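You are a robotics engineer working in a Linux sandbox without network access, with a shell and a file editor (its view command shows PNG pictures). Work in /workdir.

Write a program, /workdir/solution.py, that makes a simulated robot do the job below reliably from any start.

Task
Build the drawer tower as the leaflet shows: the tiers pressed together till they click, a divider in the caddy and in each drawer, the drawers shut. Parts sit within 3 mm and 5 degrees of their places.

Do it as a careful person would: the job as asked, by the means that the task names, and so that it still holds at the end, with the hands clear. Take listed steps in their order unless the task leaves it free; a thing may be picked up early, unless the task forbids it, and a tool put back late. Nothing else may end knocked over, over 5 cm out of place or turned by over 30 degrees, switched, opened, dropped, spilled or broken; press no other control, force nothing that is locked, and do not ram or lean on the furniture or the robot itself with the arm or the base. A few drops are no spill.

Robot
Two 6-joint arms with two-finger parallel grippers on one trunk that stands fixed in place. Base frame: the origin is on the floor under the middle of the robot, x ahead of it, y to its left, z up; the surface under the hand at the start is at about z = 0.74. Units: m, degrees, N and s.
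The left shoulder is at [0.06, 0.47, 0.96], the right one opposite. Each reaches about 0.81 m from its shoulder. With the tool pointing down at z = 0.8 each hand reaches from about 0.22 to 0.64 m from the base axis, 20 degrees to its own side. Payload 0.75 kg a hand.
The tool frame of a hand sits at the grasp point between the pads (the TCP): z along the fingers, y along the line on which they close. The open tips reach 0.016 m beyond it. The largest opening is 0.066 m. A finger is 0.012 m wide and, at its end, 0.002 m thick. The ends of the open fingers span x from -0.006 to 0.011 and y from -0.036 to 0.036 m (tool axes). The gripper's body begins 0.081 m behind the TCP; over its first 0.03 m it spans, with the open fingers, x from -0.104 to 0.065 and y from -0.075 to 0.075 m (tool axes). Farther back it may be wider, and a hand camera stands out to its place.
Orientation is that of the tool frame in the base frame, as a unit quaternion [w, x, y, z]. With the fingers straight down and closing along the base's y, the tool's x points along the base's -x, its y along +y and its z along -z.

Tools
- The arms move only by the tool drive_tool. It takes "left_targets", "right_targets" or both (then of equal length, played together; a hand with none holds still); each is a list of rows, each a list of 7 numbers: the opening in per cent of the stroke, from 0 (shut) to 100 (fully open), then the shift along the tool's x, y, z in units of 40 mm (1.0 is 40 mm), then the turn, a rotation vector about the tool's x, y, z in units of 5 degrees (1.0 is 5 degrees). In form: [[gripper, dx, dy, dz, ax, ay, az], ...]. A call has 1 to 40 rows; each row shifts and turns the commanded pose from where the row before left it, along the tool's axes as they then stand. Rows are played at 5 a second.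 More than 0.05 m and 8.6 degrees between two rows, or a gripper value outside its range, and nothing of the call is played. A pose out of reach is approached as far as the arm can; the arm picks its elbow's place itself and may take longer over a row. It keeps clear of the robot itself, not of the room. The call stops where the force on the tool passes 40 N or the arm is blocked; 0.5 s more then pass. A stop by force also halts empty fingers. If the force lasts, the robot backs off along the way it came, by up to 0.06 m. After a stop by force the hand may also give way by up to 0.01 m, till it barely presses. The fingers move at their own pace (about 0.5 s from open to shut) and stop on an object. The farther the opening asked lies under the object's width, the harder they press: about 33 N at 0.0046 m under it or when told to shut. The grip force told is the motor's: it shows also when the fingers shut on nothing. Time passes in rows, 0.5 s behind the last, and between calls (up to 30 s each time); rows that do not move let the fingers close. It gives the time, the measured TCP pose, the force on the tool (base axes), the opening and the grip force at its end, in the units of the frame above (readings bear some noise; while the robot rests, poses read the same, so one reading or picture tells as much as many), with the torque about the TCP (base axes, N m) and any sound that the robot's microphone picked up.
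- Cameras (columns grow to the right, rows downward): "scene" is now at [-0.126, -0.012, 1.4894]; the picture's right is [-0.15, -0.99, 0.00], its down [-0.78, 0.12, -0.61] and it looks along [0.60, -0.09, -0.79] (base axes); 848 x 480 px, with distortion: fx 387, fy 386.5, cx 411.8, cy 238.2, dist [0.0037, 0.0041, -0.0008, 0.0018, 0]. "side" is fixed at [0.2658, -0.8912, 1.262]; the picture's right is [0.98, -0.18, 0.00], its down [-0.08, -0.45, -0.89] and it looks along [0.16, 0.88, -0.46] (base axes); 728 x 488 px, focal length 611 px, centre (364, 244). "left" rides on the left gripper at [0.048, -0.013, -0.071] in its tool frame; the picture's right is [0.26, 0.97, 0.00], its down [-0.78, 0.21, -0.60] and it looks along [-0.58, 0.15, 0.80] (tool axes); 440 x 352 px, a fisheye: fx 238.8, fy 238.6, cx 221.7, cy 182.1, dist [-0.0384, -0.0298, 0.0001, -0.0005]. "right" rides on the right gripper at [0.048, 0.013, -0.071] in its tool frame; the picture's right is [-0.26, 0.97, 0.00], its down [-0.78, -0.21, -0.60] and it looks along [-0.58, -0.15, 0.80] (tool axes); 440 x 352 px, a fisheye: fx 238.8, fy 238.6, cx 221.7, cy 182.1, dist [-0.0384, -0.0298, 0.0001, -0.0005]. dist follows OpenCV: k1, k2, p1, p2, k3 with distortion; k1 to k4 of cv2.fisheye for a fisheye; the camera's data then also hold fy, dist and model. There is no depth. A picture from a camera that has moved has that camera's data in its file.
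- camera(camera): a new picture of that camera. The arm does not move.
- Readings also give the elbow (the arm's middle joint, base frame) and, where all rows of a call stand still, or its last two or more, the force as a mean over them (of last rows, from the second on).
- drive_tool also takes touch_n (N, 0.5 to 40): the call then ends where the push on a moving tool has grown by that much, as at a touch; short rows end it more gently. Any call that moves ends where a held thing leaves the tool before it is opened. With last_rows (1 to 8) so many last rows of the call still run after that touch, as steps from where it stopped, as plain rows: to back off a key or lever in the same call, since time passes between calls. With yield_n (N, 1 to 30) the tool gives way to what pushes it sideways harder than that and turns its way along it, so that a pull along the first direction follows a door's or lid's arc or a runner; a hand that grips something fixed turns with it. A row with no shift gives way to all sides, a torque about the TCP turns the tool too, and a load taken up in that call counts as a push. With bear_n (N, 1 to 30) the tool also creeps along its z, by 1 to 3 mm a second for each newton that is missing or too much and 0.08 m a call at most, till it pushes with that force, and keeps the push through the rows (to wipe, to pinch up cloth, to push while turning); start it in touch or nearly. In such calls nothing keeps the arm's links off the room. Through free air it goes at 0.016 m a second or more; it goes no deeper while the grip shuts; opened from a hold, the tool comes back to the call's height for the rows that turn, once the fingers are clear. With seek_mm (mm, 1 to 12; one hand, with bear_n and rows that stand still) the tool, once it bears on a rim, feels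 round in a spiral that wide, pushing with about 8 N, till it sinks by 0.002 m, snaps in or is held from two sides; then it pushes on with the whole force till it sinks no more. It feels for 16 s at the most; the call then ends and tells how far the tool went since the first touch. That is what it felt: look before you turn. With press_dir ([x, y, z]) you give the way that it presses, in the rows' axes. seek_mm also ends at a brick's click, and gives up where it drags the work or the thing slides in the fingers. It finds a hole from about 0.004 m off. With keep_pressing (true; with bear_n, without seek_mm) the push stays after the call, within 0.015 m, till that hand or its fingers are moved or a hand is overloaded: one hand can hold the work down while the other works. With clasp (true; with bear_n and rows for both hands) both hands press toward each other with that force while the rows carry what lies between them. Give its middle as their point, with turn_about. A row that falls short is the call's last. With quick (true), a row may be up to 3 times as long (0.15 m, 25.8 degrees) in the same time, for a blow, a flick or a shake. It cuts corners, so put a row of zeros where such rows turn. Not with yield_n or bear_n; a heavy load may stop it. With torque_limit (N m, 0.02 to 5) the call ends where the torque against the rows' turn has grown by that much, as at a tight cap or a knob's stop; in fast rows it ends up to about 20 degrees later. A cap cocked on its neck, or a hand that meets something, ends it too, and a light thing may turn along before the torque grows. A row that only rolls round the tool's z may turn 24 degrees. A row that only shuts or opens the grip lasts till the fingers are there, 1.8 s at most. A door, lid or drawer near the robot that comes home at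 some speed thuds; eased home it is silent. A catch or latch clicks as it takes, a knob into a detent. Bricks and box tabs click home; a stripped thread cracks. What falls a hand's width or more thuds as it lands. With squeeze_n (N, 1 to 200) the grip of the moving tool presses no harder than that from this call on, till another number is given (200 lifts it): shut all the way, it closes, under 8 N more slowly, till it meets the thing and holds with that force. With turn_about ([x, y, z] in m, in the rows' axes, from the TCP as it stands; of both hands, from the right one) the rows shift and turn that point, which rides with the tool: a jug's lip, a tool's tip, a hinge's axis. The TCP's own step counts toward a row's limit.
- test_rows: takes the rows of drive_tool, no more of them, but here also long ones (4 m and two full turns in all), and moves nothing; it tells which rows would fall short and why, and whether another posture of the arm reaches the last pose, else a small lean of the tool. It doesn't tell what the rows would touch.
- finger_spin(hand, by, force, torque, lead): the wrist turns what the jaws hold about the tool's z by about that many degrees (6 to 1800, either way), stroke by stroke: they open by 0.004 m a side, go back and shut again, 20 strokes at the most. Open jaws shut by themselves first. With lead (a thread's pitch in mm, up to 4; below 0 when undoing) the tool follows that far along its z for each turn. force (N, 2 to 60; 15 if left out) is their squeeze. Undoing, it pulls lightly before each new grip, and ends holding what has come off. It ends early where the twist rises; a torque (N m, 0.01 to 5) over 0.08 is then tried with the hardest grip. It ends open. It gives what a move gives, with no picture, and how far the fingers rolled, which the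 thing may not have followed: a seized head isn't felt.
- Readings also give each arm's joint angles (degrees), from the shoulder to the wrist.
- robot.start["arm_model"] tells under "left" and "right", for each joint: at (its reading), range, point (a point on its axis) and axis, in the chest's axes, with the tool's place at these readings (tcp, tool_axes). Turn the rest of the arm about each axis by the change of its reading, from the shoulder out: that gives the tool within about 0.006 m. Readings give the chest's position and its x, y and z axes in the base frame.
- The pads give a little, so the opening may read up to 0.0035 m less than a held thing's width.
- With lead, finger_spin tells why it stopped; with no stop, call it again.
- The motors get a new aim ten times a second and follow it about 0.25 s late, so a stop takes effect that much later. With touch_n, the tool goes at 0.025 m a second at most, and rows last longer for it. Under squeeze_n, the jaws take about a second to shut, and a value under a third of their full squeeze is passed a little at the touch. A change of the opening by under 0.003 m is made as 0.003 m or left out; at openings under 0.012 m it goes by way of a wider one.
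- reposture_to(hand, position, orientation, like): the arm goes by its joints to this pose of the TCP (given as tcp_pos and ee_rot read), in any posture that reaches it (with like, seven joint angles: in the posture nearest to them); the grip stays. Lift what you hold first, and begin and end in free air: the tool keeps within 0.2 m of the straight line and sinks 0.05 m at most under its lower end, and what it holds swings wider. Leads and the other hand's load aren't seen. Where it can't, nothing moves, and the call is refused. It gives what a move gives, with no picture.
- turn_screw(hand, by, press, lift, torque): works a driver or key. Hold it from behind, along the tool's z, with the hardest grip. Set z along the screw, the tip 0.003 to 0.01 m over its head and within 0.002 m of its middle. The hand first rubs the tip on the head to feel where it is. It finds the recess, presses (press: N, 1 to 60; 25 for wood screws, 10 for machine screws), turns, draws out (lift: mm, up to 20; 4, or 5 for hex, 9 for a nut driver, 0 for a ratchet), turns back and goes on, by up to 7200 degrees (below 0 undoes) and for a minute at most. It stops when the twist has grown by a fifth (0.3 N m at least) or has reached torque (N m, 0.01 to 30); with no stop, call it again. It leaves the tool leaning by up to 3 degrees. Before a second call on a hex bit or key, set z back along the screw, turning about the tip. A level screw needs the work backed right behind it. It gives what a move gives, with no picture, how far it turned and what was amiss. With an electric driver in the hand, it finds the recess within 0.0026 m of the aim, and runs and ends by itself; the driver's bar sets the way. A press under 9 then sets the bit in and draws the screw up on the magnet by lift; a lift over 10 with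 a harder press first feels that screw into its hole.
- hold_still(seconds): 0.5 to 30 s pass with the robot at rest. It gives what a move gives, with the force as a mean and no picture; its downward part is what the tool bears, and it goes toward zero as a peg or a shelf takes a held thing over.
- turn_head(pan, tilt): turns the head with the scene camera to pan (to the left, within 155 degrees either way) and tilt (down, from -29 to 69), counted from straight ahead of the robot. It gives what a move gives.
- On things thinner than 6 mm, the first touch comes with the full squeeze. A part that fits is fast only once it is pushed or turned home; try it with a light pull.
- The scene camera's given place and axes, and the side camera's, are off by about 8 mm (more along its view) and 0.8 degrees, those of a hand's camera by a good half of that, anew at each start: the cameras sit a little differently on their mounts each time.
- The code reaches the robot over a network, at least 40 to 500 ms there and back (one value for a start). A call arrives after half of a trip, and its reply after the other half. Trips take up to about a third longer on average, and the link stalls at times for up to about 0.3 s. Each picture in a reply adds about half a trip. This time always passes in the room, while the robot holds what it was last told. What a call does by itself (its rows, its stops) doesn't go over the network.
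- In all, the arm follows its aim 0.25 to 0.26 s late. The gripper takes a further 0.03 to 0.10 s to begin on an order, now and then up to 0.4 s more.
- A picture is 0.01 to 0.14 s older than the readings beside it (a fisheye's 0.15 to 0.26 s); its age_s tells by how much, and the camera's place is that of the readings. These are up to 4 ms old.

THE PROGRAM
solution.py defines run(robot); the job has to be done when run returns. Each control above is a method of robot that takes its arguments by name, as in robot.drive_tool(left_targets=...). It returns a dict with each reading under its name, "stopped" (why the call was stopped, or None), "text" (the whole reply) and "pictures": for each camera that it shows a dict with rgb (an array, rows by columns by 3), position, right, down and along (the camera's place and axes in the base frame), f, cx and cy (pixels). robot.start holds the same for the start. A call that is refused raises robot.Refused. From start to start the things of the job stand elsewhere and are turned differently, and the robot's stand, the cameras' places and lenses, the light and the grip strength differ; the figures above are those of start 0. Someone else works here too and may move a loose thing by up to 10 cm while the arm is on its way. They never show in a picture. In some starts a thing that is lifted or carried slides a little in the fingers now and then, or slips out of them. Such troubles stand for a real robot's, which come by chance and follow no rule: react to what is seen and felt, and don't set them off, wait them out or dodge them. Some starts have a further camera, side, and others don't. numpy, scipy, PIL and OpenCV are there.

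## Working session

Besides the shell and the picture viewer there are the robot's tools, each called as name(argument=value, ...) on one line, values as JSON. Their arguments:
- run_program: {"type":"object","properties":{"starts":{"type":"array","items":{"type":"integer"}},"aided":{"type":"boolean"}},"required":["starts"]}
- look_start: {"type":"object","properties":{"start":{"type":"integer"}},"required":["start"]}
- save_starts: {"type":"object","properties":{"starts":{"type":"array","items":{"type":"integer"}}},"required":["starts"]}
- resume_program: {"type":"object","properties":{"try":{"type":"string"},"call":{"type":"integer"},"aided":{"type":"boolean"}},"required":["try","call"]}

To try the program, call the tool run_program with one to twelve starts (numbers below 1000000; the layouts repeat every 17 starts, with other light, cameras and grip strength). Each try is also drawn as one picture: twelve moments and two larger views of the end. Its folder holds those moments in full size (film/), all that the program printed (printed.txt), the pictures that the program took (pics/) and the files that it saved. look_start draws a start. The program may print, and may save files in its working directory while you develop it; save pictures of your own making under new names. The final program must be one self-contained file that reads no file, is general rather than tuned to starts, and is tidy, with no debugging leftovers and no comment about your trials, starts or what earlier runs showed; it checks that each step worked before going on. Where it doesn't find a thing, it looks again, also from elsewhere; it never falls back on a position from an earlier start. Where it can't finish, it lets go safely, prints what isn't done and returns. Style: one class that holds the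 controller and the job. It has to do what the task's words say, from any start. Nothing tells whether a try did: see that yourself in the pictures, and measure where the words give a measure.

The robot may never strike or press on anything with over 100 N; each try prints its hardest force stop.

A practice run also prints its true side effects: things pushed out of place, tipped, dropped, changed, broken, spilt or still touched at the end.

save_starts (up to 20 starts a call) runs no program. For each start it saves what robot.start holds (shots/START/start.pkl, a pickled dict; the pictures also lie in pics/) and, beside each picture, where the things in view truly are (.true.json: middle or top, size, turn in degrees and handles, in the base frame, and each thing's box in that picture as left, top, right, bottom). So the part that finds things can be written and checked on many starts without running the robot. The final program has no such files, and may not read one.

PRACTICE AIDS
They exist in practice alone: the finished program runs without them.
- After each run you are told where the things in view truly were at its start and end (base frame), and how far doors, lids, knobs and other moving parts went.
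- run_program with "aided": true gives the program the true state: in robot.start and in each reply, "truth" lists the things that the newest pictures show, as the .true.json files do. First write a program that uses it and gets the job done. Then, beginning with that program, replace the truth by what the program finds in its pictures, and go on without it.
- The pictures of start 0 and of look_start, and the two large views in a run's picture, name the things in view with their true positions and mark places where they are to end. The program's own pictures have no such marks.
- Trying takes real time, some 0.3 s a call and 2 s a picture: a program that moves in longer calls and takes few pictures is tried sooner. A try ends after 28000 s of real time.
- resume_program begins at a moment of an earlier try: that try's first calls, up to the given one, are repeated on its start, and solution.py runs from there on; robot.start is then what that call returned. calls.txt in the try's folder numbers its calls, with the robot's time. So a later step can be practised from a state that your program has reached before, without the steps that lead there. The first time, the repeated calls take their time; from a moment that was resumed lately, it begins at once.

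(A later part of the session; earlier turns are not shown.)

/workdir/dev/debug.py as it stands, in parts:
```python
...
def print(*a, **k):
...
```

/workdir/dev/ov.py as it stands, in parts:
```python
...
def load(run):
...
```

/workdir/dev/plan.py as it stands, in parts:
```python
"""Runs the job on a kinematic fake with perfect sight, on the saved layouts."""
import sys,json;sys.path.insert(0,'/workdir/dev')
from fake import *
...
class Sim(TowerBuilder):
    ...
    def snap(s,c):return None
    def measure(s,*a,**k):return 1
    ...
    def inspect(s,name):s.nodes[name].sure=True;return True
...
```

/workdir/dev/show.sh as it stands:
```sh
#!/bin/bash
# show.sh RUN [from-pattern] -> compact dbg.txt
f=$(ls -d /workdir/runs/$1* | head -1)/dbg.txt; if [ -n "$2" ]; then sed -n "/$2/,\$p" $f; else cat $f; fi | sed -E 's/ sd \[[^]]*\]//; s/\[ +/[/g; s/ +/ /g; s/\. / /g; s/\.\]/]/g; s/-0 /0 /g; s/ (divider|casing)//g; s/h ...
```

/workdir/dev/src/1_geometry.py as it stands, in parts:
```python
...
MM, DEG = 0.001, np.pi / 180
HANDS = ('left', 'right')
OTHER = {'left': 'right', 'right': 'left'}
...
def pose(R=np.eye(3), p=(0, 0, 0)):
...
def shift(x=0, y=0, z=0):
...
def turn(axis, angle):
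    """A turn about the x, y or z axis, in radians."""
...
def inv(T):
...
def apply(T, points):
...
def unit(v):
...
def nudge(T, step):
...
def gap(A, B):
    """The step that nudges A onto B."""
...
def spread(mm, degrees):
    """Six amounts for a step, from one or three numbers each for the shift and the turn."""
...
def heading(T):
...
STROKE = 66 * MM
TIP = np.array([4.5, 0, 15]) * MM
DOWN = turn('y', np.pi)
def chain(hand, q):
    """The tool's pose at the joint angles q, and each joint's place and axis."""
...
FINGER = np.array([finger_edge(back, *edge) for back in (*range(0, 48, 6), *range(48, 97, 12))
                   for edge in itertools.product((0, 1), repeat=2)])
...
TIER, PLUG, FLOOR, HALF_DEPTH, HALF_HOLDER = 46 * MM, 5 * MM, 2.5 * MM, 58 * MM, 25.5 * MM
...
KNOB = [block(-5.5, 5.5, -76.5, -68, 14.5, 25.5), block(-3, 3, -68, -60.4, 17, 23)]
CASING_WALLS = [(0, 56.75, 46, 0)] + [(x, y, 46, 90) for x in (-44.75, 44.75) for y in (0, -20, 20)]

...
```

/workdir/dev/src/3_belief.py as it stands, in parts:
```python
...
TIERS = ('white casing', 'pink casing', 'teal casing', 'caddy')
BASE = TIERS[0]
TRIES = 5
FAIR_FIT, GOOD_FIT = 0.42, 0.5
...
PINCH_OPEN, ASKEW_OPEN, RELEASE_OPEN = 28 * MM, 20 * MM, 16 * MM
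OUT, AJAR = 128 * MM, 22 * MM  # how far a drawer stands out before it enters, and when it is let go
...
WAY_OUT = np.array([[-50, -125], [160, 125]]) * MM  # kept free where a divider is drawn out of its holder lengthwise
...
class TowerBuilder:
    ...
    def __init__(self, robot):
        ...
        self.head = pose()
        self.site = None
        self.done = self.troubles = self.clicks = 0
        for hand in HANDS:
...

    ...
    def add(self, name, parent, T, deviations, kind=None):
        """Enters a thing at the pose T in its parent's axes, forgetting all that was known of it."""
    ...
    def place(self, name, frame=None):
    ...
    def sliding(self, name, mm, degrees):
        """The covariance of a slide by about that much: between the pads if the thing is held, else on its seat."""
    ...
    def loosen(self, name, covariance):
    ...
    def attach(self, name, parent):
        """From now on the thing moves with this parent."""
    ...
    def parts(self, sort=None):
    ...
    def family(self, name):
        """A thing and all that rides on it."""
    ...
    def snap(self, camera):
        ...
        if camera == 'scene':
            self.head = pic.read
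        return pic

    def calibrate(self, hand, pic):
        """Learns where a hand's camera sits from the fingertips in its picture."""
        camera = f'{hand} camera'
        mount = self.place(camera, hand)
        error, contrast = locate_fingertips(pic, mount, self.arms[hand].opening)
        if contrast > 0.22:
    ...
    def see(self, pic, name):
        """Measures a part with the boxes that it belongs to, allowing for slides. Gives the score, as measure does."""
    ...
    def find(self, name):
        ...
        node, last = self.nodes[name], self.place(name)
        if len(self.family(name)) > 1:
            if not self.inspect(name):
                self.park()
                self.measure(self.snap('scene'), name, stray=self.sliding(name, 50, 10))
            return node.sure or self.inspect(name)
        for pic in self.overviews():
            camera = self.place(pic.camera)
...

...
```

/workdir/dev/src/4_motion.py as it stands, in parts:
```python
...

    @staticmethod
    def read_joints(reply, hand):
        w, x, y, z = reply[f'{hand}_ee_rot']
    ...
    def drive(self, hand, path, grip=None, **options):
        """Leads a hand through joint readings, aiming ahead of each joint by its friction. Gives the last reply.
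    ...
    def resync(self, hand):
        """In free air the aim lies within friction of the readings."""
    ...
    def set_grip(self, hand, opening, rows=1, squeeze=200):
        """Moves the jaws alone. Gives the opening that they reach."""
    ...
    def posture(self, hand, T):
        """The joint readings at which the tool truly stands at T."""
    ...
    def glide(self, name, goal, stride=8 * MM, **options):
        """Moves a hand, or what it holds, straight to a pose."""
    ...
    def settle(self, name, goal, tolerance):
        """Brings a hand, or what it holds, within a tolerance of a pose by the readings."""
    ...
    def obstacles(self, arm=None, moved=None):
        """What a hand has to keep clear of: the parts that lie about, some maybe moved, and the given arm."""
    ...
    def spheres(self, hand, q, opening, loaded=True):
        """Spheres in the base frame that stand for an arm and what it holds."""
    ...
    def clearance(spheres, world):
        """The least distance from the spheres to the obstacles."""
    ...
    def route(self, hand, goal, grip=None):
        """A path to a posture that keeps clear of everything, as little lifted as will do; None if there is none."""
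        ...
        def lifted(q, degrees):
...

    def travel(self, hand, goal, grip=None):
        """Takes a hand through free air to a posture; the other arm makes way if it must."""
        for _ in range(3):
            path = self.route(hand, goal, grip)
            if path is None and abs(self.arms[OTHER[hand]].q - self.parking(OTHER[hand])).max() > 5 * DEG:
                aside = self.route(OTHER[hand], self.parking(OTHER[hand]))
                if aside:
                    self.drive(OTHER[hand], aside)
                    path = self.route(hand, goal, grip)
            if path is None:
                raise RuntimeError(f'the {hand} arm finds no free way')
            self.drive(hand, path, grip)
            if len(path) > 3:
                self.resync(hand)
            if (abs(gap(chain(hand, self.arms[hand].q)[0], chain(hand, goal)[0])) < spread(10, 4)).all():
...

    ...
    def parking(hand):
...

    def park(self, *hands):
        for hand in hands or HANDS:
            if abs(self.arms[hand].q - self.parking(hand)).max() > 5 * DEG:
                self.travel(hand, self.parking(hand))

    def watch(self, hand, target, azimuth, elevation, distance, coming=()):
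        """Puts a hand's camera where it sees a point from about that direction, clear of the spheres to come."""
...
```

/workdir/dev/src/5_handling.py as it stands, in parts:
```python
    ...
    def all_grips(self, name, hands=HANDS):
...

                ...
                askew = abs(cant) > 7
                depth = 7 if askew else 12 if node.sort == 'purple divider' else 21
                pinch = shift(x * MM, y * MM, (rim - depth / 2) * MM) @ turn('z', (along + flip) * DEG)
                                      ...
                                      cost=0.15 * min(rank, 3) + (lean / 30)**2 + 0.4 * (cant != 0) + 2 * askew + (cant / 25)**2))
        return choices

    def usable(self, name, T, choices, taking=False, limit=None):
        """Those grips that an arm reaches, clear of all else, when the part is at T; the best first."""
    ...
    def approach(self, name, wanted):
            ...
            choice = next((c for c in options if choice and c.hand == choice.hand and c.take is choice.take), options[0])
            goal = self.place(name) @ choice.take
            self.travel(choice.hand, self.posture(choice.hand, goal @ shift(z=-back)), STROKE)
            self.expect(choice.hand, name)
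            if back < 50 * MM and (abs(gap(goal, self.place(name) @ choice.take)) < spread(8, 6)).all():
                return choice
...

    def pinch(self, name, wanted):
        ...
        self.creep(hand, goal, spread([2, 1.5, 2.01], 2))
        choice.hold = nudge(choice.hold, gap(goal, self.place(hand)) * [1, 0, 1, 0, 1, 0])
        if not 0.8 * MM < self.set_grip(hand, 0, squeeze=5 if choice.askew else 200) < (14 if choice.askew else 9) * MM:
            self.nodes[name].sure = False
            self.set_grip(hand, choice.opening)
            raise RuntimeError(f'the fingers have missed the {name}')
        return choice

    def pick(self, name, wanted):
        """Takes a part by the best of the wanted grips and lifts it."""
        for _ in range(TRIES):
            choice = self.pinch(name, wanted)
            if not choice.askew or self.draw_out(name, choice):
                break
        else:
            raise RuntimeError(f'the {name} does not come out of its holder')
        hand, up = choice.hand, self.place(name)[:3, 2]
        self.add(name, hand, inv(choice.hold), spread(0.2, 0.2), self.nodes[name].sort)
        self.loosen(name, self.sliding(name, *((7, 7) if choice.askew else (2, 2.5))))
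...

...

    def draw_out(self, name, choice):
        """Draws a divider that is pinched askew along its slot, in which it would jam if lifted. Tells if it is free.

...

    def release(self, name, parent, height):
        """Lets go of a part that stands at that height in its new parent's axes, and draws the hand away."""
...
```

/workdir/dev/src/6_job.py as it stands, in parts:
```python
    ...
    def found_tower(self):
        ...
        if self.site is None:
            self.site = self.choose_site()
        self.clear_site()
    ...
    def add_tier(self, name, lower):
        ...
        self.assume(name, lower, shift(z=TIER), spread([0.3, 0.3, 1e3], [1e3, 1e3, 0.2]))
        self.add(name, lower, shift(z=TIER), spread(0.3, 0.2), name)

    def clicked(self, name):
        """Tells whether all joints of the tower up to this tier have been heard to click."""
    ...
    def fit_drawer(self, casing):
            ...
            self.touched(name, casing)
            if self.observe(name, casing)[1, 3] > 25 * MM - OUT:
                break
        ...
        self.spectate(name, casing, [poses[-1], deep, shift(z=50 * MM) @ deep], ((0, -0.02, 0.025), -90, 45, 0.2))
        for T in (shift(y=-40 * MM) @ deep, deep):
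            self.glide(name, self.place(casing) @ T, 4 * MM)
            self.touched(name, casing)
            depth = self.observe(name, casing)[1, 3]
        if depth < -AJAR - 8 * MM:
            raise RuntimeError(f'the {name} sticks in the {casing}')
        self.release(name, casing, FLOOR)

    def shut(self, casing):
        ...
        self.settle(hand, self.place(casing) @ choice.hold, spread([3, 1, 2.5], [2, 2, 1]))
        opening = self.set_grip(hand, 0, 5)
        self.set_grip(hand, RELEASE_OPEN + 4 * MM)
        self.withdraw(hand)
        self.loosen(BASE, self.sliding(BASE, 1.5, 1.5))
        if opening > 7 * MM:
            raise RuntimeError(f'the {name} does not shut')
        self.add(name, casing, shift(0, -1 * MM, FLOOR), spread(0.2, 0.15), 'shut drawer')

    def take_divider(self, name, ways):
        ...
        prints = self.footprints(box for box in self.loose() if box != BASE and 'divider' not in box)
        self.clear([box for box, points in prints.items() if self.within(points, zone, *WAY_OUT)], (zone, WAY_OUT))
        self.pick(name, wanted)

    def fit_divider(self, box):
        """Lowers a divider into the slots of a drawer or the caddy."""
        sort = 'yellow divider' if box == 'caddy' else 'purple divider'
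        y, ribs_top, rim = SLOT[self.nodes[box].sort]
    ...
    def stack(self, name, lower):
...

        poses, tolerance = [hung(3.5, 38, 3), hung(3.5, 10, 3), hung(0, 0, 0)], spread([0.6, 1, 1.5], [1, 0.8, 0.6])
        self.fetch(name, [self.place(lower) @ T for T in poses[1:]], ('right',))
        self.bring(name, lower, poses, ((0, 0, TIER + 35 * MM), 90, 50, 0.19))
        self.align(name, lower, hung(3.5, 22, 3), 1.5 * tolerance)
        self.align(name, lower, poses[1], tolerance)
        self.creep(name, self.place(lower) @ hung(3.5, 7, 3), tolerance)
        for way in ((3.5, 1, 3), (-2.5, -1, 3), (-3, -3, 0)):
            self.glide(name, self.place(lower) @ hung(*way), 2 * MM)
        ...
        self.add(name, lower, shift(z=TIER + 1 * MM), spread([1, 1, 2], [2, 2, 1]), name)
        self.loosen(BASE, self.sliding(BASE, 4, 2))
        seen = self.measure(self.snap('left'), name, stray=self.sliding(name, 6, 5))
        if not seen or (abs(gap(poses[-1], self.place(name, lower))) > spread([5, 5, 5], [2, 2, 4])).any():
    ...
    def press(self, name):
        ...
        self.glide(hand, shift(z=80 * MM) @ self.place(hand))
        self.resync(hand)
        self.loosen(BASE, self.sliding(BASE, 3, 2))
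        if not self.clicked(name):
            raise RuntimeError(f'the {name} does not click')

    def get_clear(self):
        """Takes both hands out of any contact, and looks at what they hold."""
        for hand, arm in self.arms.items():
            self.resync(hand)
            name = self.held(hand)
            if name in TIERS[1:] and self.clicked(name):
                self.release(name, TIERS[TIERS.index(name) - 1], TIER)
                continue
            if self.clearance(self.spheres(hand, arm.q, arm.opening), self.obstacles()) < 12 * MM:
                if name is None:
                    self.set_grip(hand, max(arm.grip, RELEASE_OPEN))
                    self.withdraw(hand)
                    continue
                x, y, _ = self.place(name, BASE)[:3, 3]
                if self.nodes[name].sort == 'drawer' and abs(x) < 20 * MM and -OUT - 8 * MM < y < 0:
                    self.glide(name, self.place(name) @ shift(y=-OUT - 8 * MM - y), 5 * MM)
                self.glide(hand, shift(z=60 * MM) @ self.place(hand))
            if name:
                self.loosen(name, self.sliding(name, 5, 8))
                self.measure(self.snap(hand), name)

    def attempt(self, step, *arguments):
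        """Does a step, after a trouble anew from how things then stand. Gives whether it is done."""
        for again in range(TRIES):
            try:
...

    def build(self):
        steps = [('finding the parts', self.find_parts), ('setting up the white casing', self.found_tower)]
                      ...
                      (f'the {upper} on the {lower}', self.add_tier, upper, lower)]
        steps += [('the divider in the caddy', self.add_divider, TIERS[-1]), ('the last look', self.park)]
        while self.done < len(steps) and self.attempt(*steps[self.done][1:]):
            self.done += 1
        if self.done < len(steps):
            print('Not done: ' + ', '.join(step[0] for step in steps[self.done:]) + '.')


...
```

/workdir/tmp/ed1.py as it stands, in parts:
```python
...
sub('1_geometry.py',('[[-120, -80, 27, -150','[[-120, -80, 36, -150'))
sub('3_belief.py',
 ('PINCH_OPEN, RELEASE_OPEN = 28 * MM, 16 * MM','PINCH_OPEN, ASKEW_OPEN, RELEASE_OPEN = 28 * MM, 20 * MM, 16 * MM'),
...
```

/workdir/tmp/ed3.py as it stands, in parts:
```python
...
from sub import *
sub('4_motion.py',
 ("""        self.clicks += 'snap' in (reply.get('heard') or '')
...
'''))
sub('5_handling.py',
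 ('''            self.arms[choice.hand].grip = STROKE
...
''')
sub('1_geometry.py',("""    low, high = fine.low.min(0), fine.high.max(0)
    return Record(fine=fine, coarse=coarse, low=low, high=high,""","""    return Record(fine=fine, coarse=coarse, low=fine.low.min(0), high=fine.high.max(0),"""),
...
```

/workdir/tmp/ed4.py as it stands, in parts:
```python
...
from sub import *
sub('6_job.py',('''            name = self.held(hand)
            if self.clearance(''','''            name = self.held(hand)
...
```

```bash
cd /workdir; grep -n "add_drawer \['teal" runs/031_start1/dbg.txt; W=140 dev/show.sh 031_start1 "add_drawer \['teal" | grep -v "scene" | head -48
```

```text
330:== add_drawer ['teal casing']: call 508 t 980.5
== add_drawer ['teal']: call 508 t 980.5
- c510 fit_drawer ['teal']
- c510 pick ['drawer 2']
 c512 p123 f273 left drawer 2: ok 0.79/80 s3 [-1.9 -1.6 2.3 -0.5 0.2 0.2] T [-3.3 5 -0.3] 0.4 0.4/0
 c514 p124 f274 left drawer 2: ok 0.75/76 s1 [-0.1 -0.1 -0.5 -0.1 -0.1 -0.1] T [-3.4 5.1 -0.4] 0.4 0.4/0
 c523 p125 f275 right white: ok 0.77/161 s3 [-0.1 -0.8 -0.5 -0.1 0.3 0.8] T [-0.7 -0.6 1.3] 0.5 0.0/0
 c525 p126 f276 right white: ok 0.75/161 s3 [0 -0.4 -0.6 0 0 0 ] T [-0.7 -0.6 1.3] 0.5 0.0/0
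 c525 p126 f277 right drawer 2: ok 0.66/70 0.66/70 s1 [-2.9 -0.4 -1.1 0 1.8 0 ] T [-1.1 0.9 -0.2] 0.4 1.8/2
> c525 rel [-2.7 -135.9 26.2 -0.1 1.8 -0.2] off [0.3 -0.8 -0.6]
- c525 align ['drawer 2', 'teal']
 c529 p127 f279 right white: ok 0.76/149 s0 [-0.1 -0.1 -0.1 0 0 0 ] T [-0.8 -0.6 1.3] 0.6 0.1/0
 c529 p127 f280 right drawer 2: ok 0.80/58 s0 [0.2 -0.3 -0.3 -0.1 -0.1 0 ] T [-0.9 0.8 -1 ] 0.7 0.1/0
> c529 rel [0.6 -131.9 10.3 0 0 0.2] off [0 -0.7 -1.4]
- c529 align ['drawer 2', 'teal']
 c532 p128 f281 right white: ok 0.76/161 s0 [0 0 0 0 0 0] T [-0.8 -0.6 1.3] 0.6 0.1/0
 c532 p128 f282 right drawer 2: ok 0.77/73 s1 [0.2 0.5 -0.2 0 -0.1 -0.1] T [-0.9 0.4 -0.8] 0.3 0.4/0
> c532 rel [0.9 -127.6 7.5 -0.2 -0.4 -0.2] off [0 -0.3 -1.2]
 c537 p129 f283 right white: ok 0.77/132 s32 [-0.8 8.2 0 0 0 -0.6] T [-0.8 -0.8 1.3] -0.1 0.1/0
 c537 p129 f284 right drawer 2: ok 0.75/71 s1 [0.1 0.9 0.8 0.2 0 -0.3] T [-0.8 -0.4 -0.2] 0.3 0.2/0
> c537 rel [0 -103.9 2.1 0.1 0 0.4] off [-0.1 0.3 -0.6]
 c539 p130 f285 right white: ok 0.71/178 0.71/178 s0 [0 0 0 0 0 -0] T [-0.8 -0.8 1.3] -0.1 0.1/0
 c539 p130 f287 right drawer 2: ok 0.80/58 s2 [-0.5 -1.8 -1.1 -0.3 0.3 0.1] T [-0.7 1 -0.4] -0.3 0.6/0
> c539 rel [0 -133.3 13.8 0.1 0.5 -0.2] off [-0.1 -1.2 -0.9]
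- c539 align ['drawer 2', 'teal']
 c540 p131 f288 right white: ok 0.72/178 0.72/178 s0 [0 0 0 0 0 0] T [-0.8 -0.8 1.4] -0.1 0.1/0
 c540 p131 f290 right drawer 2: ok 0.80/58 s0 [0 -0.1 0 0 -0.1 0.1] T [-0.7 1.1 -0.4] -0.2 0.5/0
> c540 rel [0 -133.4 13.8 0.1 0.5 -0.1] off [-0.1 -1.3 -0.9]
- c540 align ['drawer 2', 'teal']
 c543 p132 f291 right white: ok 0.73/164 s0 [0 0 0 0 0 0] T [-0.8 -0.8 1.4] -0.1 0.1/0
 c543 p132 f292 right drawer 2: ok 0.78/63 s2 [0.1 0.9 0.2 0.1 -0.1 0 ] T [-1.1 1.2 -1.2] 0.2 1.4/2
> c543 rel [1.1 -128.3 9.1 0.9 1 0.4] off [0.3 -1.4 -1.7]
 c548 p133 f293 right white: ok 0.77/104 s37 [-0.8 9 0 0 0 -0.5] T [-1 -0.7 1.4] 0.4 0.1/0
 c548 p133 f294 right drawer 2: ok 0.79/86 s1 [-0.4 1.6 0.7 0.3 0.1 -0.1] T [-1.3 0.3 -0.4] -0.2 0.6/1
> c548 rel [0.2 -103.5 1.8 0.4 0.4 0.4] off [0.2 -0.5 -0.8]
 c550 p134 f295 right white: ok 0.73/139 s1 [-0.1 0.4 0.1 0 0 0 ] T [-1 -1 1.4] 0.5 0.1/0
 c550 p134 f296 right drawer 2: ok 0.81/63 s1 [0 -0.8 -0.7 -0.3 0.2 -0.1] T [-1.4 0.8 -0.3] 0.4 0.1/0
> c550 rel [0.6 -133.4 12.8 0.1 0 -0.1] off [0.3 -1.2 -0.8]
- c550 align ['drawer 2', 'teal']
 c551 p135 f297 right white: ok 0.73/140 s1 [0 0.1 0 0 0 0 ] T [-1 -1.1 1.4] 0.5 0.1/0
 c551 p135 f298 right drawer 2: ok 0.81/63 s0 [0 0 0.1 0 0 0 ] T [-1.4 0.8 -0.1] 0.4 0.1/0
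> c551 rel [0.6 -133.4 13 0 0 -0.1] off [0.3 -1.2 -0.6]
- c551 align ['drawer 2', 'teal']
 c554 p136 f299 right white: ok 0.75/133 s1 [0 0 0 0 0 -0] T [-1 -1.1 1.4] 0.5 0.1/0
 c554 p136 f300 right drawer 2: ok 0.82/63 s0 [0.1 -0.2 0.3 0 0 0 ] T [-0.9 0.2 -0.2] -0.3 1.2/1
> c554 rel [1.7 -129.6 7.1 0.7 0.9 0.2] off [-0.2 -0.7 -0.7]
 c559 p137 f301 right white: ok 0.77/82 s39 [-0.5 8.1 -0.8 0.1 -0.1 0.1] T [-0.5 0.8 1.4] 0.6 0.1/0
 c559 p137 f302 right drawer 2: ok 0.73/105 s2 [0.4 0 1.3 -0.1 -0.2 -0.1] T [-1.6 1.1 0.4] -0.5 0.2/0
> c559 rel [0.9 -105 2.5 0.1 -0.2 -0.1] off [1 0.2 -0.1]
```

```bash
cd /workdir
W=150 dev/show.sh 031_start2 "add_divider \['pink" | grep -v "scene" | head -14; python dev/moves.py 031_start2 332 342 | cut -c1-200;  ls dev/exp* tmp/exp* 2>/dev/null; grep -n "experiment" -A28 runs/029_start11/solution.py | tail -32
```

```text
== add_divider ['pink']: call 327 t 581.5
- c329 fit_divider ['drawer 3']
- c329 pick ['purple 2']
 c331 p85 f217 left purple 2: ok 0.70/21 s1 [-0.3 1.1 -1.8 0.3 -0.1 0.8] T [4.6 2.7 0.3] 1.0 0.1/0
 c333 p86 f218 left purple 2: ok 0.55/18 s0 [-0.3 0.1 0 0.1 0 -0.2] T [4.7 2.6 0.3] 0.9 0.0/0
 c343 p87 f219 left purple 2: NO 0.28/25 s0 [0 0 0 0 0 0] T [13.3 38.6 0.4] 0.9 0.0/0
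Trouble: the purple 2 is not where it should be.
== get_clear: call 343 t 616.0
- c345 find ['white']
- c345 inspect ['white']
 c347 p89 f223 right white: ok 0.64/162 0.64/162 s6 [0.5 2.7 -1.1 0.6 0.1 0 ] T [3.1 2.5 0.7] -0.4 0.1/0
- c347 inspect ['purple 2']
 c350 p90 f225 left purple 2: NO 0.21/26 s0 [0 0 0 0 0 0] T [13.2 38.5 0.3] 0.9 0.0/0
 c350 p90 f226 left purple 3: ok 0.74/17 s0 [0.3 0.7 -0.3 0.1 0 0 ] T [5.3 2.2 0.4] 0.3 0.1/0
332 l 2 [576. 105. 816.] [ 30.  55.  51.  19.  57. -81.] o 65.9 F [-14.   8.   2.]  
334 l 1 [576. 105. 809.] [ 30.  56.  50.  19.  57. -81.] o 19.9 F [-15.   9.   3.]  
335 l 3 [580.  96. 794.] [ 31.  59.  47.  18.  56. -81.] o 19.9 F [-16.   9.   3.]  
336 l 1 [581.  95. 791.] [ 31.  60.  47.  18.  56. -81.] o 19.9 F [ 1. -1.  2.]  
337 l 1 [581.  94. 786.] [ 31.  60.  47.  19.  55. -81.] o 19.9 F [-17.   9.   3.]  
338 l 1 squeeze_n=5 [579.  92. 786.] [ 31.  60.  47.  19.  56. -81.] o 4.7 F [-17.  10.   3.]  
339 l 15 [581. 111. 793.] [ 29.  57.  53.  22.  53. -87.] o 3.8 F [ 16. -16.  -6.]  
340 l 1 squeeze_n=200 [593. 136. 791.] [ 27.  57.  53.  21.  53. -87.] o 19.8 F [13. -6. -5.]  
341 l 4 [583. 152. 820.] [ 26.  51.  59.  21.  54. -88.] o 19.8 F [17. -9. -5.]  
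342 l 6 [589. 157. 852.] [ 25.  56.  42.  20.  73. -82.] o 65.7 F [-19.   8.  -0.]  
tmp/exp.py
1724:    try: experiment(b)
1725-    except Exception: print(traceback.format_exc()[-700:]); builtins.print(traceback.format_exc().splitlines()[-1])
1726-    b.checkpoint('end'); print('cpu', time.process_time() - t, 'pics', len(LOG.pics))
1727-    pickle.dump(LOG.__dict__, open('log.pkl', 'wb'))
1728:def experiment(b): b.build()
1729-RESUME = '/workdir/runs/020_start11/state_36.pkl'
1730-def tr(b,T0):
1731-    b.snap('left'); t=LOG.truth
1732-    things=t['things'] if isinstance(t,dict) and 'things' in t else t
1733-    if isinstance(things,dict): things=[x for v in things.values() for x in (v['things'] if isinstance(v,dict) else v)]
1734-    x=max((x for x in things if 'purple' in x['name']),key=lambda x:x['centre'][0])
1735-    return np.round((np.array(x['centre'])-[.658,.092,.767])@T0[:3,:3]*1e3,1),x['tilt'],x['yaw'],x['foot_top_z']
1736-def rd(b,r,tag,T0):
1737-    T=b.place('left'); p=apply(T,TIP); arm=b.arms['left']
1738-    print(tag, 'tip', np.round(apply(inv(T0),p)*1e3,1), 'F',r['left_force'],'open',r['left_opening'],r['left_finger_force'], *tr(b,T0))
1739-
1740:def experiment(b):
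1741-    name,choice,hand=b.x.name,b.x.choice,'left'; T0=b.place(name); arm=b.arms[hand]
1742-    rd(b,b.set_grip(hand,0,squeeze_n=5),'shut',T0)
1743-    start=b.place(hand)
1744-    for k in range(8):
1745-        r=b.glide(hand,pose(p=T0[:3,:3]@[13*MM,0,0])@b.place(hand),4*MM)
1746-        rd(b,r,'slide',T0)
1747-        if r['left_opening']<.0035: break
1748-    rd(b,b.set_grip(hand,0,squeeze_n=200),'firm',T0)
1749-    rd(b,b.glide(hand, shift(z=25 * MM) @ b.place(hand) @ shift(z=-10 * MM)),'away',T0)
```

```bash
cd /workdir; cut -c1-170 runs/029_start11/dbg.txt | head -14; for r in 031_start4 031_start11; do c=$(python dev/moves.py $r 0 2000 | grep -n "squeeze_n=5 " | head -1 | sed 's/.*:\([0-9]*\) l.*/\1/'); python dev/moves.py $r $c $((c+2)) | cut -c1-200; done; python - <<'E'
import pickle
s=pickle.load(open('/workdir/shots/0/start.pkl','rb'))
print([ (j['range']) for j in s['arm_model']['left']['joints']] if 'joints' in s['arm_model']['left'] else s['arm_model']['left'])
E
```

```text
shut tip [-1.7 -0.2 21.9] F [-13.5, 8.0, 7.6] open 0.0095 5.0 [-0.8 -1.2  0. ] 1 -102.0 [0.753, 0.782]
slide tip [-1.5  1.5 22.2] F [19.3, -11.6, -5.2] open 0.0088 3.5 [-1.  -0.2 -0. ] 4 -102.0 [0.753, 0.782]
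slide tip [13.8  1.2 24.5] F [17.2, -10.4, -4.8] open 0.0078 4.5 [ 7.3 -0.5  0. ] 0 -103.0 [0.753, 0.782]
slide tip [23.6  1.5 24.9] F [16.3, -10.1, -3.4] open 0.0075 3.5 [16.5 -0.7  0. ] 0 -103.0 [0.753, 0.782]
slide tip [38.9  1.9 25.4] F [16.2, -8.6, -3.5] open 0.0078 4.9 [31.8 -0.5  1. ] 0 -103.0 [0.753, 0.782]
slide tip [50.   1.1 25.3] F [11.4, -7.6, -4.6] open 0.0078 4.4 [40.  -0.9  0. ] 0 -103.0 [0.753, 0.782]
slide tip [63.7  0.3 25.5] F [13.6, -7.0, -5.9] open 0.0075 4.3 [55.7 -2.7  1. ] 0 -105.0 [0.753, 0.782]
slide tip [72.3  1.7 27.5] F [11.8, -6.7, -3.0] open 0.0061 3.2 [ 66.8 -11.6   2. ] 39 -104.0 [0.754, 0.784]
slide tip [95.4 -0.6 26.5] F [16.1, -7.0, -4.7] open 0.0024 6.9 [ 74.8 -11.    1. ] 38 -105.0 [0.754, 0.783]
firm tip [95.5 -0.4 26.2] F [13.7, -6.4, -5.2] open 0.0017 32.8 [ 74.8 -11.    1. ] 38 -105.0 [0.753, 0.783]
away tip [105.9   6.2  51.1] F [17.1, -5.4, -8.9] open 0.0017 32.9 [85.7 -4.6 26. ] 37 -104.0 [0.778, 0.807]
== end: call 58 t 131.9
cpu 0.33433659 pics 11
487 l 1 squeeze_n=5 [649. 176. 784.] [19. 64. 42. 33. 55. 89.] o 4.4 F [-22.   8.   4.]  
488 l 15 [646. 195. 794.] [17. 60. 50. 36. 53. 82.] o 4.4 F [ 23. -13.  -4.]  
489 l 1 squeeze_n=200 [654. 224. 788.] [14. 60. 50. 35. 54. 82.] o 20.4 F [19. -5. -4.]  
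273 l 1 squeeze_n=5 [608.  99. 790.] [ 29.  66.  36.  20.  59. -80.] o 4.1 F [-12.   7.   2.]  
274 l 15 [609. 115. 797.] [ 27.  62.  44.  23.  56. -86.] o 4.8 F [ 5. -9. -3.]  
275 l 1 squeeze_n=200 [622. 143. 795.] [ 25.  62.  44.  22.  56. -87.] o 19.4 F [ 6. -2. -2.]  
{'at': [40.75, 8.08, 0.0, 90.03, 0.08, 82.89, 40.58], 'range': [[-175.0, 175.0], [-104.0, 70.0], [0.0, 0.0], [2.0, 178.0], [-175.0, 175.0], [-105.0, 126.0], [-175.0, 175.0]], 'point': [[0.06, 0.47, -0.0481], [0.06, 0.47, 0.0], [0.06, 0.47, 0.0], [0.1366, 0.404, 0.2887], [0.2866, 0.2748, 0.2604], [0.3616, 0.2101, 0.2463], [0.3601, 0.2112, 0.1416]], 'axis': [[0.0, 0.0, -1.0], [0.6527, 0.7576, 0.0], [0.0, 0.0, 0.0], [0.6527, 0.7576, 0.0], [-0.75, 0.6462, 0.141], [0.6526, 0.7577, -0.0013], [0.014, -0.0103, 0.9998]], 'slides': [False, False, False, False, False, False, False], 'tcp': [0.3589, 0.2122, 0.0466], 'tool_axes': [[-0.9999, 0.0019, 0.0132], [0.002, 0.9999, 0.0103], [-0.0132, 0.0103, -0.9999]]}
```

```bash
cd /workdir; cat dev/sub.py; cat > tmp/ed.py <<'E'
import sys; sys.path.insert(0,'/workdir/dev')
from sub import *
sub('3_belief.py',
("""            self.head = pic.read
        return pic
""","""            self.head = pic.read
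            return pic
        for side, back in itertools.product((-1, 1), range(0, 44, 4)):
            piece = (FINGER[back:back + 8] + [0, self.arms[camera].opening / 2, 0]) * [1, side, 1]
            outline = cv2.convexHull(project(pic, apply(self.place(camera, pic.camera), piece)).astype(np.int32))
            cv2.polylines(cv2.fillConvexPoly(pic.blind, outline, 1), [outline], True, 1, 7)
        return pic
"""),
("""        if len(self.family(name)) > 1:
            if not self.inspect(name):
                self.park()
                self.measure(self.snap('scene'), name, stray=self.sliding(name, 50, 10))
            return node.sure or self.inspect(name)
""","""        if (len(self.family(name)) > 1 or node.T[2, 3] > TIER) and self.inspect(name):
            return True
        if len(self.family(name)) > 1:
            self.park()
            self.measure(self.snap('scene'), name, stray=self.sliding(name, 50, 10))
            return self.inspect(name)
"""),
("TRIES = 5","TRIES = 7"),
("        self.site = None\n","        self.home = self.site = None  # where the tower is meant to stand, and where it stands\n"))
between('4_motion.py',"    def travel(self","    @staticmethod\n    def parking",'''    def in_free_air(self, hand):
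        arm = self.arms[hand]
        return self.clearance(self.spheres(hand, arm.q, arm.opening), self.obstacles()) > 12 * MM

    def travel(self, hand, goal, grip=None):
        """Takes a hand through free air to a posture; the other arm makes way if it must."""
        other = OTHER[hand]
        for again in range(3):
            path = self.route(hand, goal, grip)
            if (again or path is None) and not self.parked(other) and self.in_free_air(other):
                self.drive(other, self.route(other, self.parking(other)) or [self.arms[other].q])
                path = self.route(hand, goal, grip)
            if path is None:
                raise RuntimeError(f'the {hand} arm finds no free way')
            self.drive(hand, path, grip)
            if len(path) > 3:
                self.resync(hand)
            if (abs(gap(chain(hand, self.arms[hand].q)[0], chain(hand, goal)[0])) < spread(14, 4)).all():
                return
        raise RuntimeError(f'the {hand} arm does not arrive')

''')
sub('4_motion.py',
("""    def park(self, *hands):
        for hand in hands or HANDS:
            if abs(self.arms[hand].q - self.parking(hand)).max() > 5 * DEG:
""","""    def parked(self, hand):
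        return abs(self.arms[hand].q - self.parking(hand)).max() < 5 * DEG

    def park(self, *hands):
        for hand in hands or HANDS:
            if not self.parked(hand):
"""))
sub('5_handling.py',
("depth = 7 if askew else 12 if","depth = 8 if askew else 11 if"),
("""        if not 0.8 * MM < self.set_grip(hand, 0, squeeze=5 if choice.askew else 200) < (14 if choice.askew else 9) * MM:
            self.nodes[name].sure = False
            self.set_grip(hand, choice.opening)
            raise RuntimeError(f'the fingers have missed the {name}')
        return choice
""","""        for _ in range(3):
            opening = self.set_grip(hand, 0, squeeze=5 if choice.askew else 200)
            if 0.8 * MM < opening < (14 if choice.askew else 9) * MM:
                return choice
            self.set_grip(hand, PINCH_OPEN)
            if opening < 14 * MM or 'divider' not in name:
                break
            self.settle(hand, shift(z=5 * MM) @ self.place(hand), spread(1.5, 2))  # they have caught the holder
            choice.hold = nudge(hold, gap(goal, self.place(hand)) * [1, 0, 1, 0, 1, 0])
        self.nodes[name].sure = False
        raise RuntimeError(f'the fingers have missed the {name}')
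"""))
sub('5_handling.py',
("""        choice.hold = nudge(choice.hold, gap(goal, self.place(hand)) * [1, 0, 1, 0, 1, 0])
        for _ in range(3):
""","""        for _ in range(3):
            error = gap(goal, self.place(hand)) * [1, 0, 1, 0, 1, 0]
"""),
("""* MM:
                return choice
            self.set_grip(hand, PINCH_OPEN)""","""* MM:
                choice.hold = nudge(choice.hold, error)
                return choice
            self.set_grip(hand, PINCH_OPEN)"""),
("""            choice.hold = nudge(hold, gap(goal, self.place(hand)) * [1, 0, 1, 0, 1, 0])
""",""),
("""            goal = self.place(name) @ choice.take
            self.travel(""","""            goal = self.place(name) @ choice.take
            if np.linalg.norm((goal - self.place(OTHER[choice.hand]))[:3, 3]) < 0.35:
                self.park(OTHER[choice.hand])
            self.travel("""),
("""        for _ in range(TRIES):
            choice = self.pinch(name, wanted)
            if not choice.askew or self.draw_out(name, choice):
                break
        else:
            raise RuntimeError(f'the {name} does not come out of its holder')
        hand, up = choice.hand, self.place(name)[:3, 2]
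""","""        choice = self.pinch(name, wanted)
        hand, up = choice.hand, self.place(name)[:3, 2]
        if choice.askew:
            self.draw_out(name, hand)
"""))
between('5_handling.py',"    def draw_out(self","    def release(self",'''    def in_slot(self, name):
        """How much of a divider's length is in its holder."""
        return self.nodes[name].kind.high[0] + HALF_HOLDER - (inv(self.way_out(name)) @ self.place(name))[0, 3]

    def draw_out(self, name, hand):
        """Draws a divider that is pinched askew out of the end of its slot, in which it would jam if lifted."""
        start, way, stroke = self.place(hand), self.way_out(name)[:3, 0], self.in_slot(name) + 14 * MM
        self.nodes[name].sure = False
        for _ in range(12):
            gone = (self.place(hand) - start)[:3, 3] @ way
            if gone > stroke:
                return self.set_grip(hand, 0)
            self.glide(hand, pose(p=way * (gone + 7 * MM)) @ start, 4 * MM)
        self.set_grip(hand, ASKEW_OPEN)
        raise RuntimeError(f'the {name} does not come out of its holder')

    def prod(self, name, spot, way, distance):
        """Pushes a part that far with the left hand's shut fingertips, at a spot and along a way given in its axes."""
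        hand, here, gap_before = 'left', self.place(name), 16 * MM
        pushed = here @ pose(p=way * distance) @ inv(here)
        before, after = self.obstacles(), self.obstacles(moved={part: pushed @ self.place(part) for part in self.family(name)})

        def tool(R, progress):
            return self.place(name) @ pose(R, spot + way * progress) @ pose(p=-TIP) @ shift(z=TIP_RADIUS)

        def free(R):
            ends = tool(R, -gap_before), tool(R, distance - TIP_RADIUS), tool(R, -gap_before) @ shift(z=-45 * MM)
            start, end, off = postures = [self.posture(hand, T) for T in ends]
            late = self.posture(hand, pushed @ ends[0])
            return min(map(leeway, postures)) > 2 * DEG and all(
                self.clearance(self.spheres(hand, q, opening), world) > 4 * MM
                for q, opening, world in ((start, 0, before), (late, 0, after), (off, STROKE, before)))

        for lean, azimuth, roll in itertools.product(range(0, 76, 8), range(0, 360, 15), range(0, 360, 90)):
            z = -(turn('z', azimuth * DEG) @ turn('y', lean * DEG))[:3, 2]
            x = unit(np.cross(way, z))
            R = np.c_[x, np.cross(z, x), z] @ turn('z', roll * DEG)[:3, :3]
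            if free(R):
                break
        else:
            raise RuntimeError(f'there is no way to push the {name}')
        self.travel(hand, self.posture(hand, tool(R, -gap_before) @ shift(z=-45 * MM)), STROKE)
        self.measure(self.snap(hand), name)
        self.set_grip(hand, 0)
        self.glide(hand, tool(R, -gap_before))
        for progress in np.linspace(-gap_before, distance - TIP_RADIUS, int(distance / (15 * MM)) + 3):
            self.settle(hand, tool(R, progress), spread(1.5, 4))
        self.glide(hand, tool(R, distance - gap_before))
        self.withdraw(hand, 40 * MM)
        self.nodes[name].T = self.nodes[name].T @ pose(p=way * distance)
        self.loosen(name, np.diag(spread(0.5 + 3 * abs(way), [0.5, 0.1, 1.5])**2))

''')
sub('1_geometry.py',("TIP = np.array([4.5, 0, 15]) * MM","TIP, TIP_RADIUS = np.array([4.5, 0, 15]) * MM, 5 * MM"))
sub('6_job.py',
("            self.site = self.choose_site()","            self.home = self.site = self.choose_site()"),
("> 25 * MM - OUT:","> 21 * MM - OUT:"),
("""        for T in (shift(y=-40 * MM) @ deep, deep):
            self.glide(name, self.place(casing) @ T, 4 * MM)
            self.touched(name, casing)
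            depth = self.observe(name, casing)[1, 3]
        if depth < -AJAR - 8 * MM:
            raise RuntimeError(f'the {name} sticks in the {casing}')
""","""        for T in (shift(y=-48 * MM) @ deep, deep):
            self.glide(name, self.place(casing) @ T, 4 * MM)
            self.touched(name, casing)
            if self.observe(name, casing)[1, 3] < T[1, 3] - 15 * MM:
                raise RuntimeError(f'the {name} sticks in the {casing}')
"""),
("""        \"\"\"Shuts a drawer by pinching its front to the casing's crossbar, which leaves the tower where it is.\"\"\"""",
"""        \"\"\"Shuts a drawer by pinching its front to the casing's crossbar; a tower that has strayed is drawn back by it.\"\"\""""),
("""        opening = self.set_grip(hand, 0, 5)
""","""        opening = self.set_grip(hand, 0, 5)
        strayed = gap(self.place(BASE), self.home) * [1, 1, 0, 0, 0, 1]
        if 2 * MM < opening < 7 * MM and (abs(strayed) > spread(22, 10)).any():
            self.glide(hand, nudge(self.place(BASE), strayed) @ self.place(hand, BASE), 3 * MM)
            self.nodes[BASE].T = nudge(self.nodes[BASE].T, strayed)
            self.loosen(BASE, self.sliding(BASE, 4, 3))
"""),
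("""        self.clear([box for box, points in prints.items() if self.within(points, zone, *WAY_OUT)], (zone, WAY_OUT))
""","""        self.clear([box for box, points in prints.items() if self.within(points, zone, *WAY_OUT)], (zone, WAY_OUT))
        if self.in_slot(name) > 22 * MM:
            way = np.array([np.sign(zone[:3, 0] @ self.place(name)[:3, 0]), 0, 0])
            length, _, height = self.nodes[name].kind.high
            self.prod(name, [0, 0, height - 3 * MM] - length * way, way, self.in_slot(name) - 14 * MM)
"""),
("[hung(3.5, 38, 3), hung(3.5, 10, 3), hung(0, 0, 0)]","[hung(7.5, 38, 3), hung(7.5, 19, 3), hung(0, 0, 0)]"),
("""        self.bring(name, lower, poses, ((0, 0, TIER + 35 * MM), 90, 50, 0.19))
        self.align(name, lower, hung(3.5, 22, 3), 1.5 * tolerance)
""","""        self.park('right')
        self.bring(name, lower, poses, ((0, 0, TIER + 30 * MM), 90, 50, 0.19))
        self.align(name, lower, hung(7.5, 26, 3), 1.5 * tolerance)
"""),
("hung(3.5, 7, 3), tolerance)","hung(7.5, 7, 3), tolerance)"),
("((3.5, 1, 3), (-2.5, -1, 3), (-3, -3, 0))","((7.5, 0.5, 3), (-2, -1, 3), (-2.5, -3, 0))"),
("""        self.loosen(BASE, self.sliding(BASE, 4, 2))
        seen""","""        self.nodes[BASE].T = self.nodes[BASE].T @ shift(y=-4 * MM)
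        self.loosen(BASE, self.sliding(BASE, 4, 2))
        self.attach(name, 'board')
        seen"""),
("""        self.add(name, lower, shift(z=TIER), spread(0.3, 0.2), name)
""","""        self.add(name, lower, shift(z=TIER), spread(0.3, 0.2), name)
        self.loosen(BASE, self.sliding(BASE, 3, 2))
"""),
("""        self.resync(hand)
        self.loosen(BASE, self.sliding(BASE, 3, 2))
        if not self.clicked(name):
            raise RuntimeError(f'the {name} does not click')
""","""        self.resync(hand)
        if not self.clicked(name):
            raise RuntimeError(f'the {name} does not click')

    def finish(self):
        \"\"\"Pushes home the drawers, which the work above them has shaken, and checks that they are shut.\"\"\"
        if not self.clicked(TIERS[-1]):
            self.press(TIERS[-1])
        self.drawers_ajar()
        for level in (2, 1, 0):
            self.prod(BASE, KNOB_FRONT + [0, 0, level * TIER], np.array([0, 1, 0]), 5 * MM)
        ajar = self.drawers_ajar()
        self.park()
        if ajar:
            raise RuntimeError(f'the {ajar[0]} is not shut')

    def drawers_ajar(self):
        \"\"\"Looks at the tower's front from the side. Gives the drawers that stand out.\"\"\"
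        T, drawers = self.place(BASE), self.parts('shut drawer')
        self.watch('left', apply(T, [0, -0.04, 1.5 * TIER]), heading(T) + 140 * DEG, 35 * DEG, 0.19)
        pic = self.snap('left')
        self.see(pic, BASE)
        out = {}
        for name in drawers:
            fit = self.fit(pic, [name], np.diag(spread([0, 4, 0], 0)**2))
            out[name] = -gap(self.place(name, pic.camera), fit.T)[1] if fit else 0
        print('>>> ajar', out)
        return [name for name in drawers if out[name] > 3 * MM]
"""),
("""            if self.clearance(self.spheres(hand, arm.q, arm.opening), self.obstacles()) < 12 * MM:
""","""            if not self.in_free_air(hand):
"""),
("('the last look', self.park)]","('shutting the drawers', self.finish)]"),
("""        if self.done < len(steps):
            print(""","""        if self.done < len(steps):
            self.let_go()
            print("""),
("""    def build(self):""","""    def let_go(self):
        \"\"\"Sets down whatever the hands hold, and takes them away.\"\"\"
        for _ in range(3):
            try:
                self.get_clear()
                for name in filter(None, map(self.held, HANDS)):
                    self.set_down(name)
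                return self.park()
            except (RuntimeError, self.robot.Refused) as trouble:
                print(f'Trouble: {trouble}.')

    def build(self):"""))
sub('1_geometry.py',("CASING_WALLS =","KNOB_FRONT = np.array([0, -77.5, 22.5]) * MM  # of a shut drawer, in its casing's axes\nCASING_WALLS ="))
E
python tmp/ed.py && dev/build.sh dbg && cat dev/plan.py dev/fake.py
```

```text
def sub(p,*pairs):
    p='/workdir/dev/'+(p if p.startswith('debug') else 'src/'+p); s=open(p).read()
    for a,b in pairs:
        assert a in s,(p,a); s=s.replace(a,b)
    open(p,'w').write(s)
def between(p,a,b,new):
    p='/workdir/dev/src/'+p; s=open(p).read(); i=s.index(a); j=s.index(b,i) if b else len(s)
    open(p,'w').write(s[:i]+new+s[j:])
"""Runs the job on a kinematic fake with perfect sight, on the saved layouts."""
import sys,json;sys.path.insert(0,'/workdir/dev')
from fake import *
from solution import *
import builtins,solution;print=builtins.print;solution.print=lambda *a:'>>>' in a[0] or print(*a)
class Sim(TowerBuilder):
    def find_parts(s):
        th=json.load(open(f'/workdir/shots/{s.i}/pics/000_scene.true.json'))['things']
        for c in('left','right','side'):
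            try:th+=[t for t in json.load(open(f'/workdir/shots/{s.i}/pics/000_{c}.true.json'))['things'] if not any(t['centre']==u['centre'] for u in th)]
            except FileNotFoundError:pass
        b=[t for t in th if 'board' in t['name']][0];s.add('board',None,shift(*b['centre'][:2],.753)@turn('z',b['yaw']*DEG),spread(1,.1))
        for t in th:
            sort=[k for k in PARTS if all(w in t['name'] for w in k.split()) and 'leaflet' not in t['name']]
            if not sort:continue
            sort=sort[0];name=s.new_name(sort);T=inv(s.place('board'))@shift(*t['centre'][:2],.753-KINDS[sort].low[2])@turn('z',t['yaw']*DEG)@shift(y=.011*(sort=='drawer'))
            if 'divider' in sort:s.add('holder of '+name,'board',T,spread(1,1),'holder');s.add(name,'holder of '+name,pose(),spread(1,1),sort)
            else:s.add(name,'board',T,spread(1,1),sort)
        s.park()
    def snap(s,c):return None
    def measure(s,*a,**k):return 1
    def check_grips(s,*a):pass
    def set_grip(s,hand,o,*a,**k):return max(super().set_grip(hand,o,*a,**k),.002)
    def press(s,name):
        s.clicks+=1;super().press(name)
    def inspect(s,name):s.nodes[name].sure=True;return True
    def approach(s,name,w):
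        c=super().approach(name,w);z=c.take[:3,2];h=c.hold[:3,2];q=s.arms[c.hand].q
        s.notes.append(f"{name.split()[0][:3]}:{c.hand[0]}{np.arccos(-h[2])/DEG:.0f}"+(f"c{np.arccos(min(1,z@h))/DEG:.0f}" if z@h<.999 else ''));return c
    def watch(s,hand,target,az,el,d,coming=()):
        super().watch(hand,target,az,el,d,coming);v=target-s.place(hand+' camera')[:3,3];r=np.linalg.norm(v)
        s.notes.append(f"[{(np.arctan2(v[1],v[0])/DEG-az/DEG+180)%360-180:.0f},{-np.arcsin(v[2]/r)/DEG:.0f},{r*100:.0f}]")
    def found_tower(s):
        super().found_tower();T=s.place(BASE);s.notes.append(f"SITE {T[0,3]:.2f} {T[1,3]:.2f} {heading(T)/DEG%360:.0f};")
for i in map(int,sys.argv[1:]):
    b=Sim(R(i));b.i=i;b.notes=[];t=time.time()
    try:b.build();e=f'done {b.done} troubles {b.troubles}'
    except RuntimeError as x:e=f'FAIL {x}'
    print(i,' '.join(b.notes),e,f'{time.time()-t:.0f}s',flush=True)
"""Kinematic fake robot: only the start's pictures; used to catch errors offline."""
import sys,pickle,os,numpy as np
sys.path.insert(0,'/workdir');os.chdir('/workdir/tmp')
import solution as S
class R:
    Refused=ValueError
    def __init__(s,i):
        s.start=pickle.load(open(f'/workdir/shots/{i}/start.pkl','rb'));s.r=dict(s.start);s.r['stopped']=None;s.r['text']=''
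        s.T={h:S.chain(h,S.TowerBuilder.read_joints(s.start,h))[0] for h in S.HANDS};s.q={h:S.joints(h,s.T[h]) for h in S.HANDS}
    def drive_tool(s,**k):
        for h in S.HANDS:
            for row in k.get(h+'_targets',[]):
                d=np.array(row[1:])*S.spread(40,5);assert np.linalg.norm(d[:3])<.05 and np.linalg.norm(d[3:])<8.6*S.DEG and 0<=row[0]<=100,row
                s.T[h]=S.nudge(s.T[h],d);a=S.joints(h,s.T[h])-S.SAG;s.q[h]=np.clip(s.q[h],a-S.SLACK,a+S.SLACK);s.r[h+'_opening']=row[0]/100*.066
            T=S.chain(h,s.q[h])[0];q=S.Rotation.from_matrix(T[:3,:3]).as_quat();s.r[h+'_tcp_pos']=T[:3,3];s.r[h+'_ee_rot']=q[[3,0,1,2]]
        return dict(s.r)
    def camera(s,camera):return s.start
    def turn_head(s,**k):return dict(s.r)
    def hold_still(s,**k):return dict(s.r)
if __name__=='__main__':S.run(R(sys.argv[1]))
```

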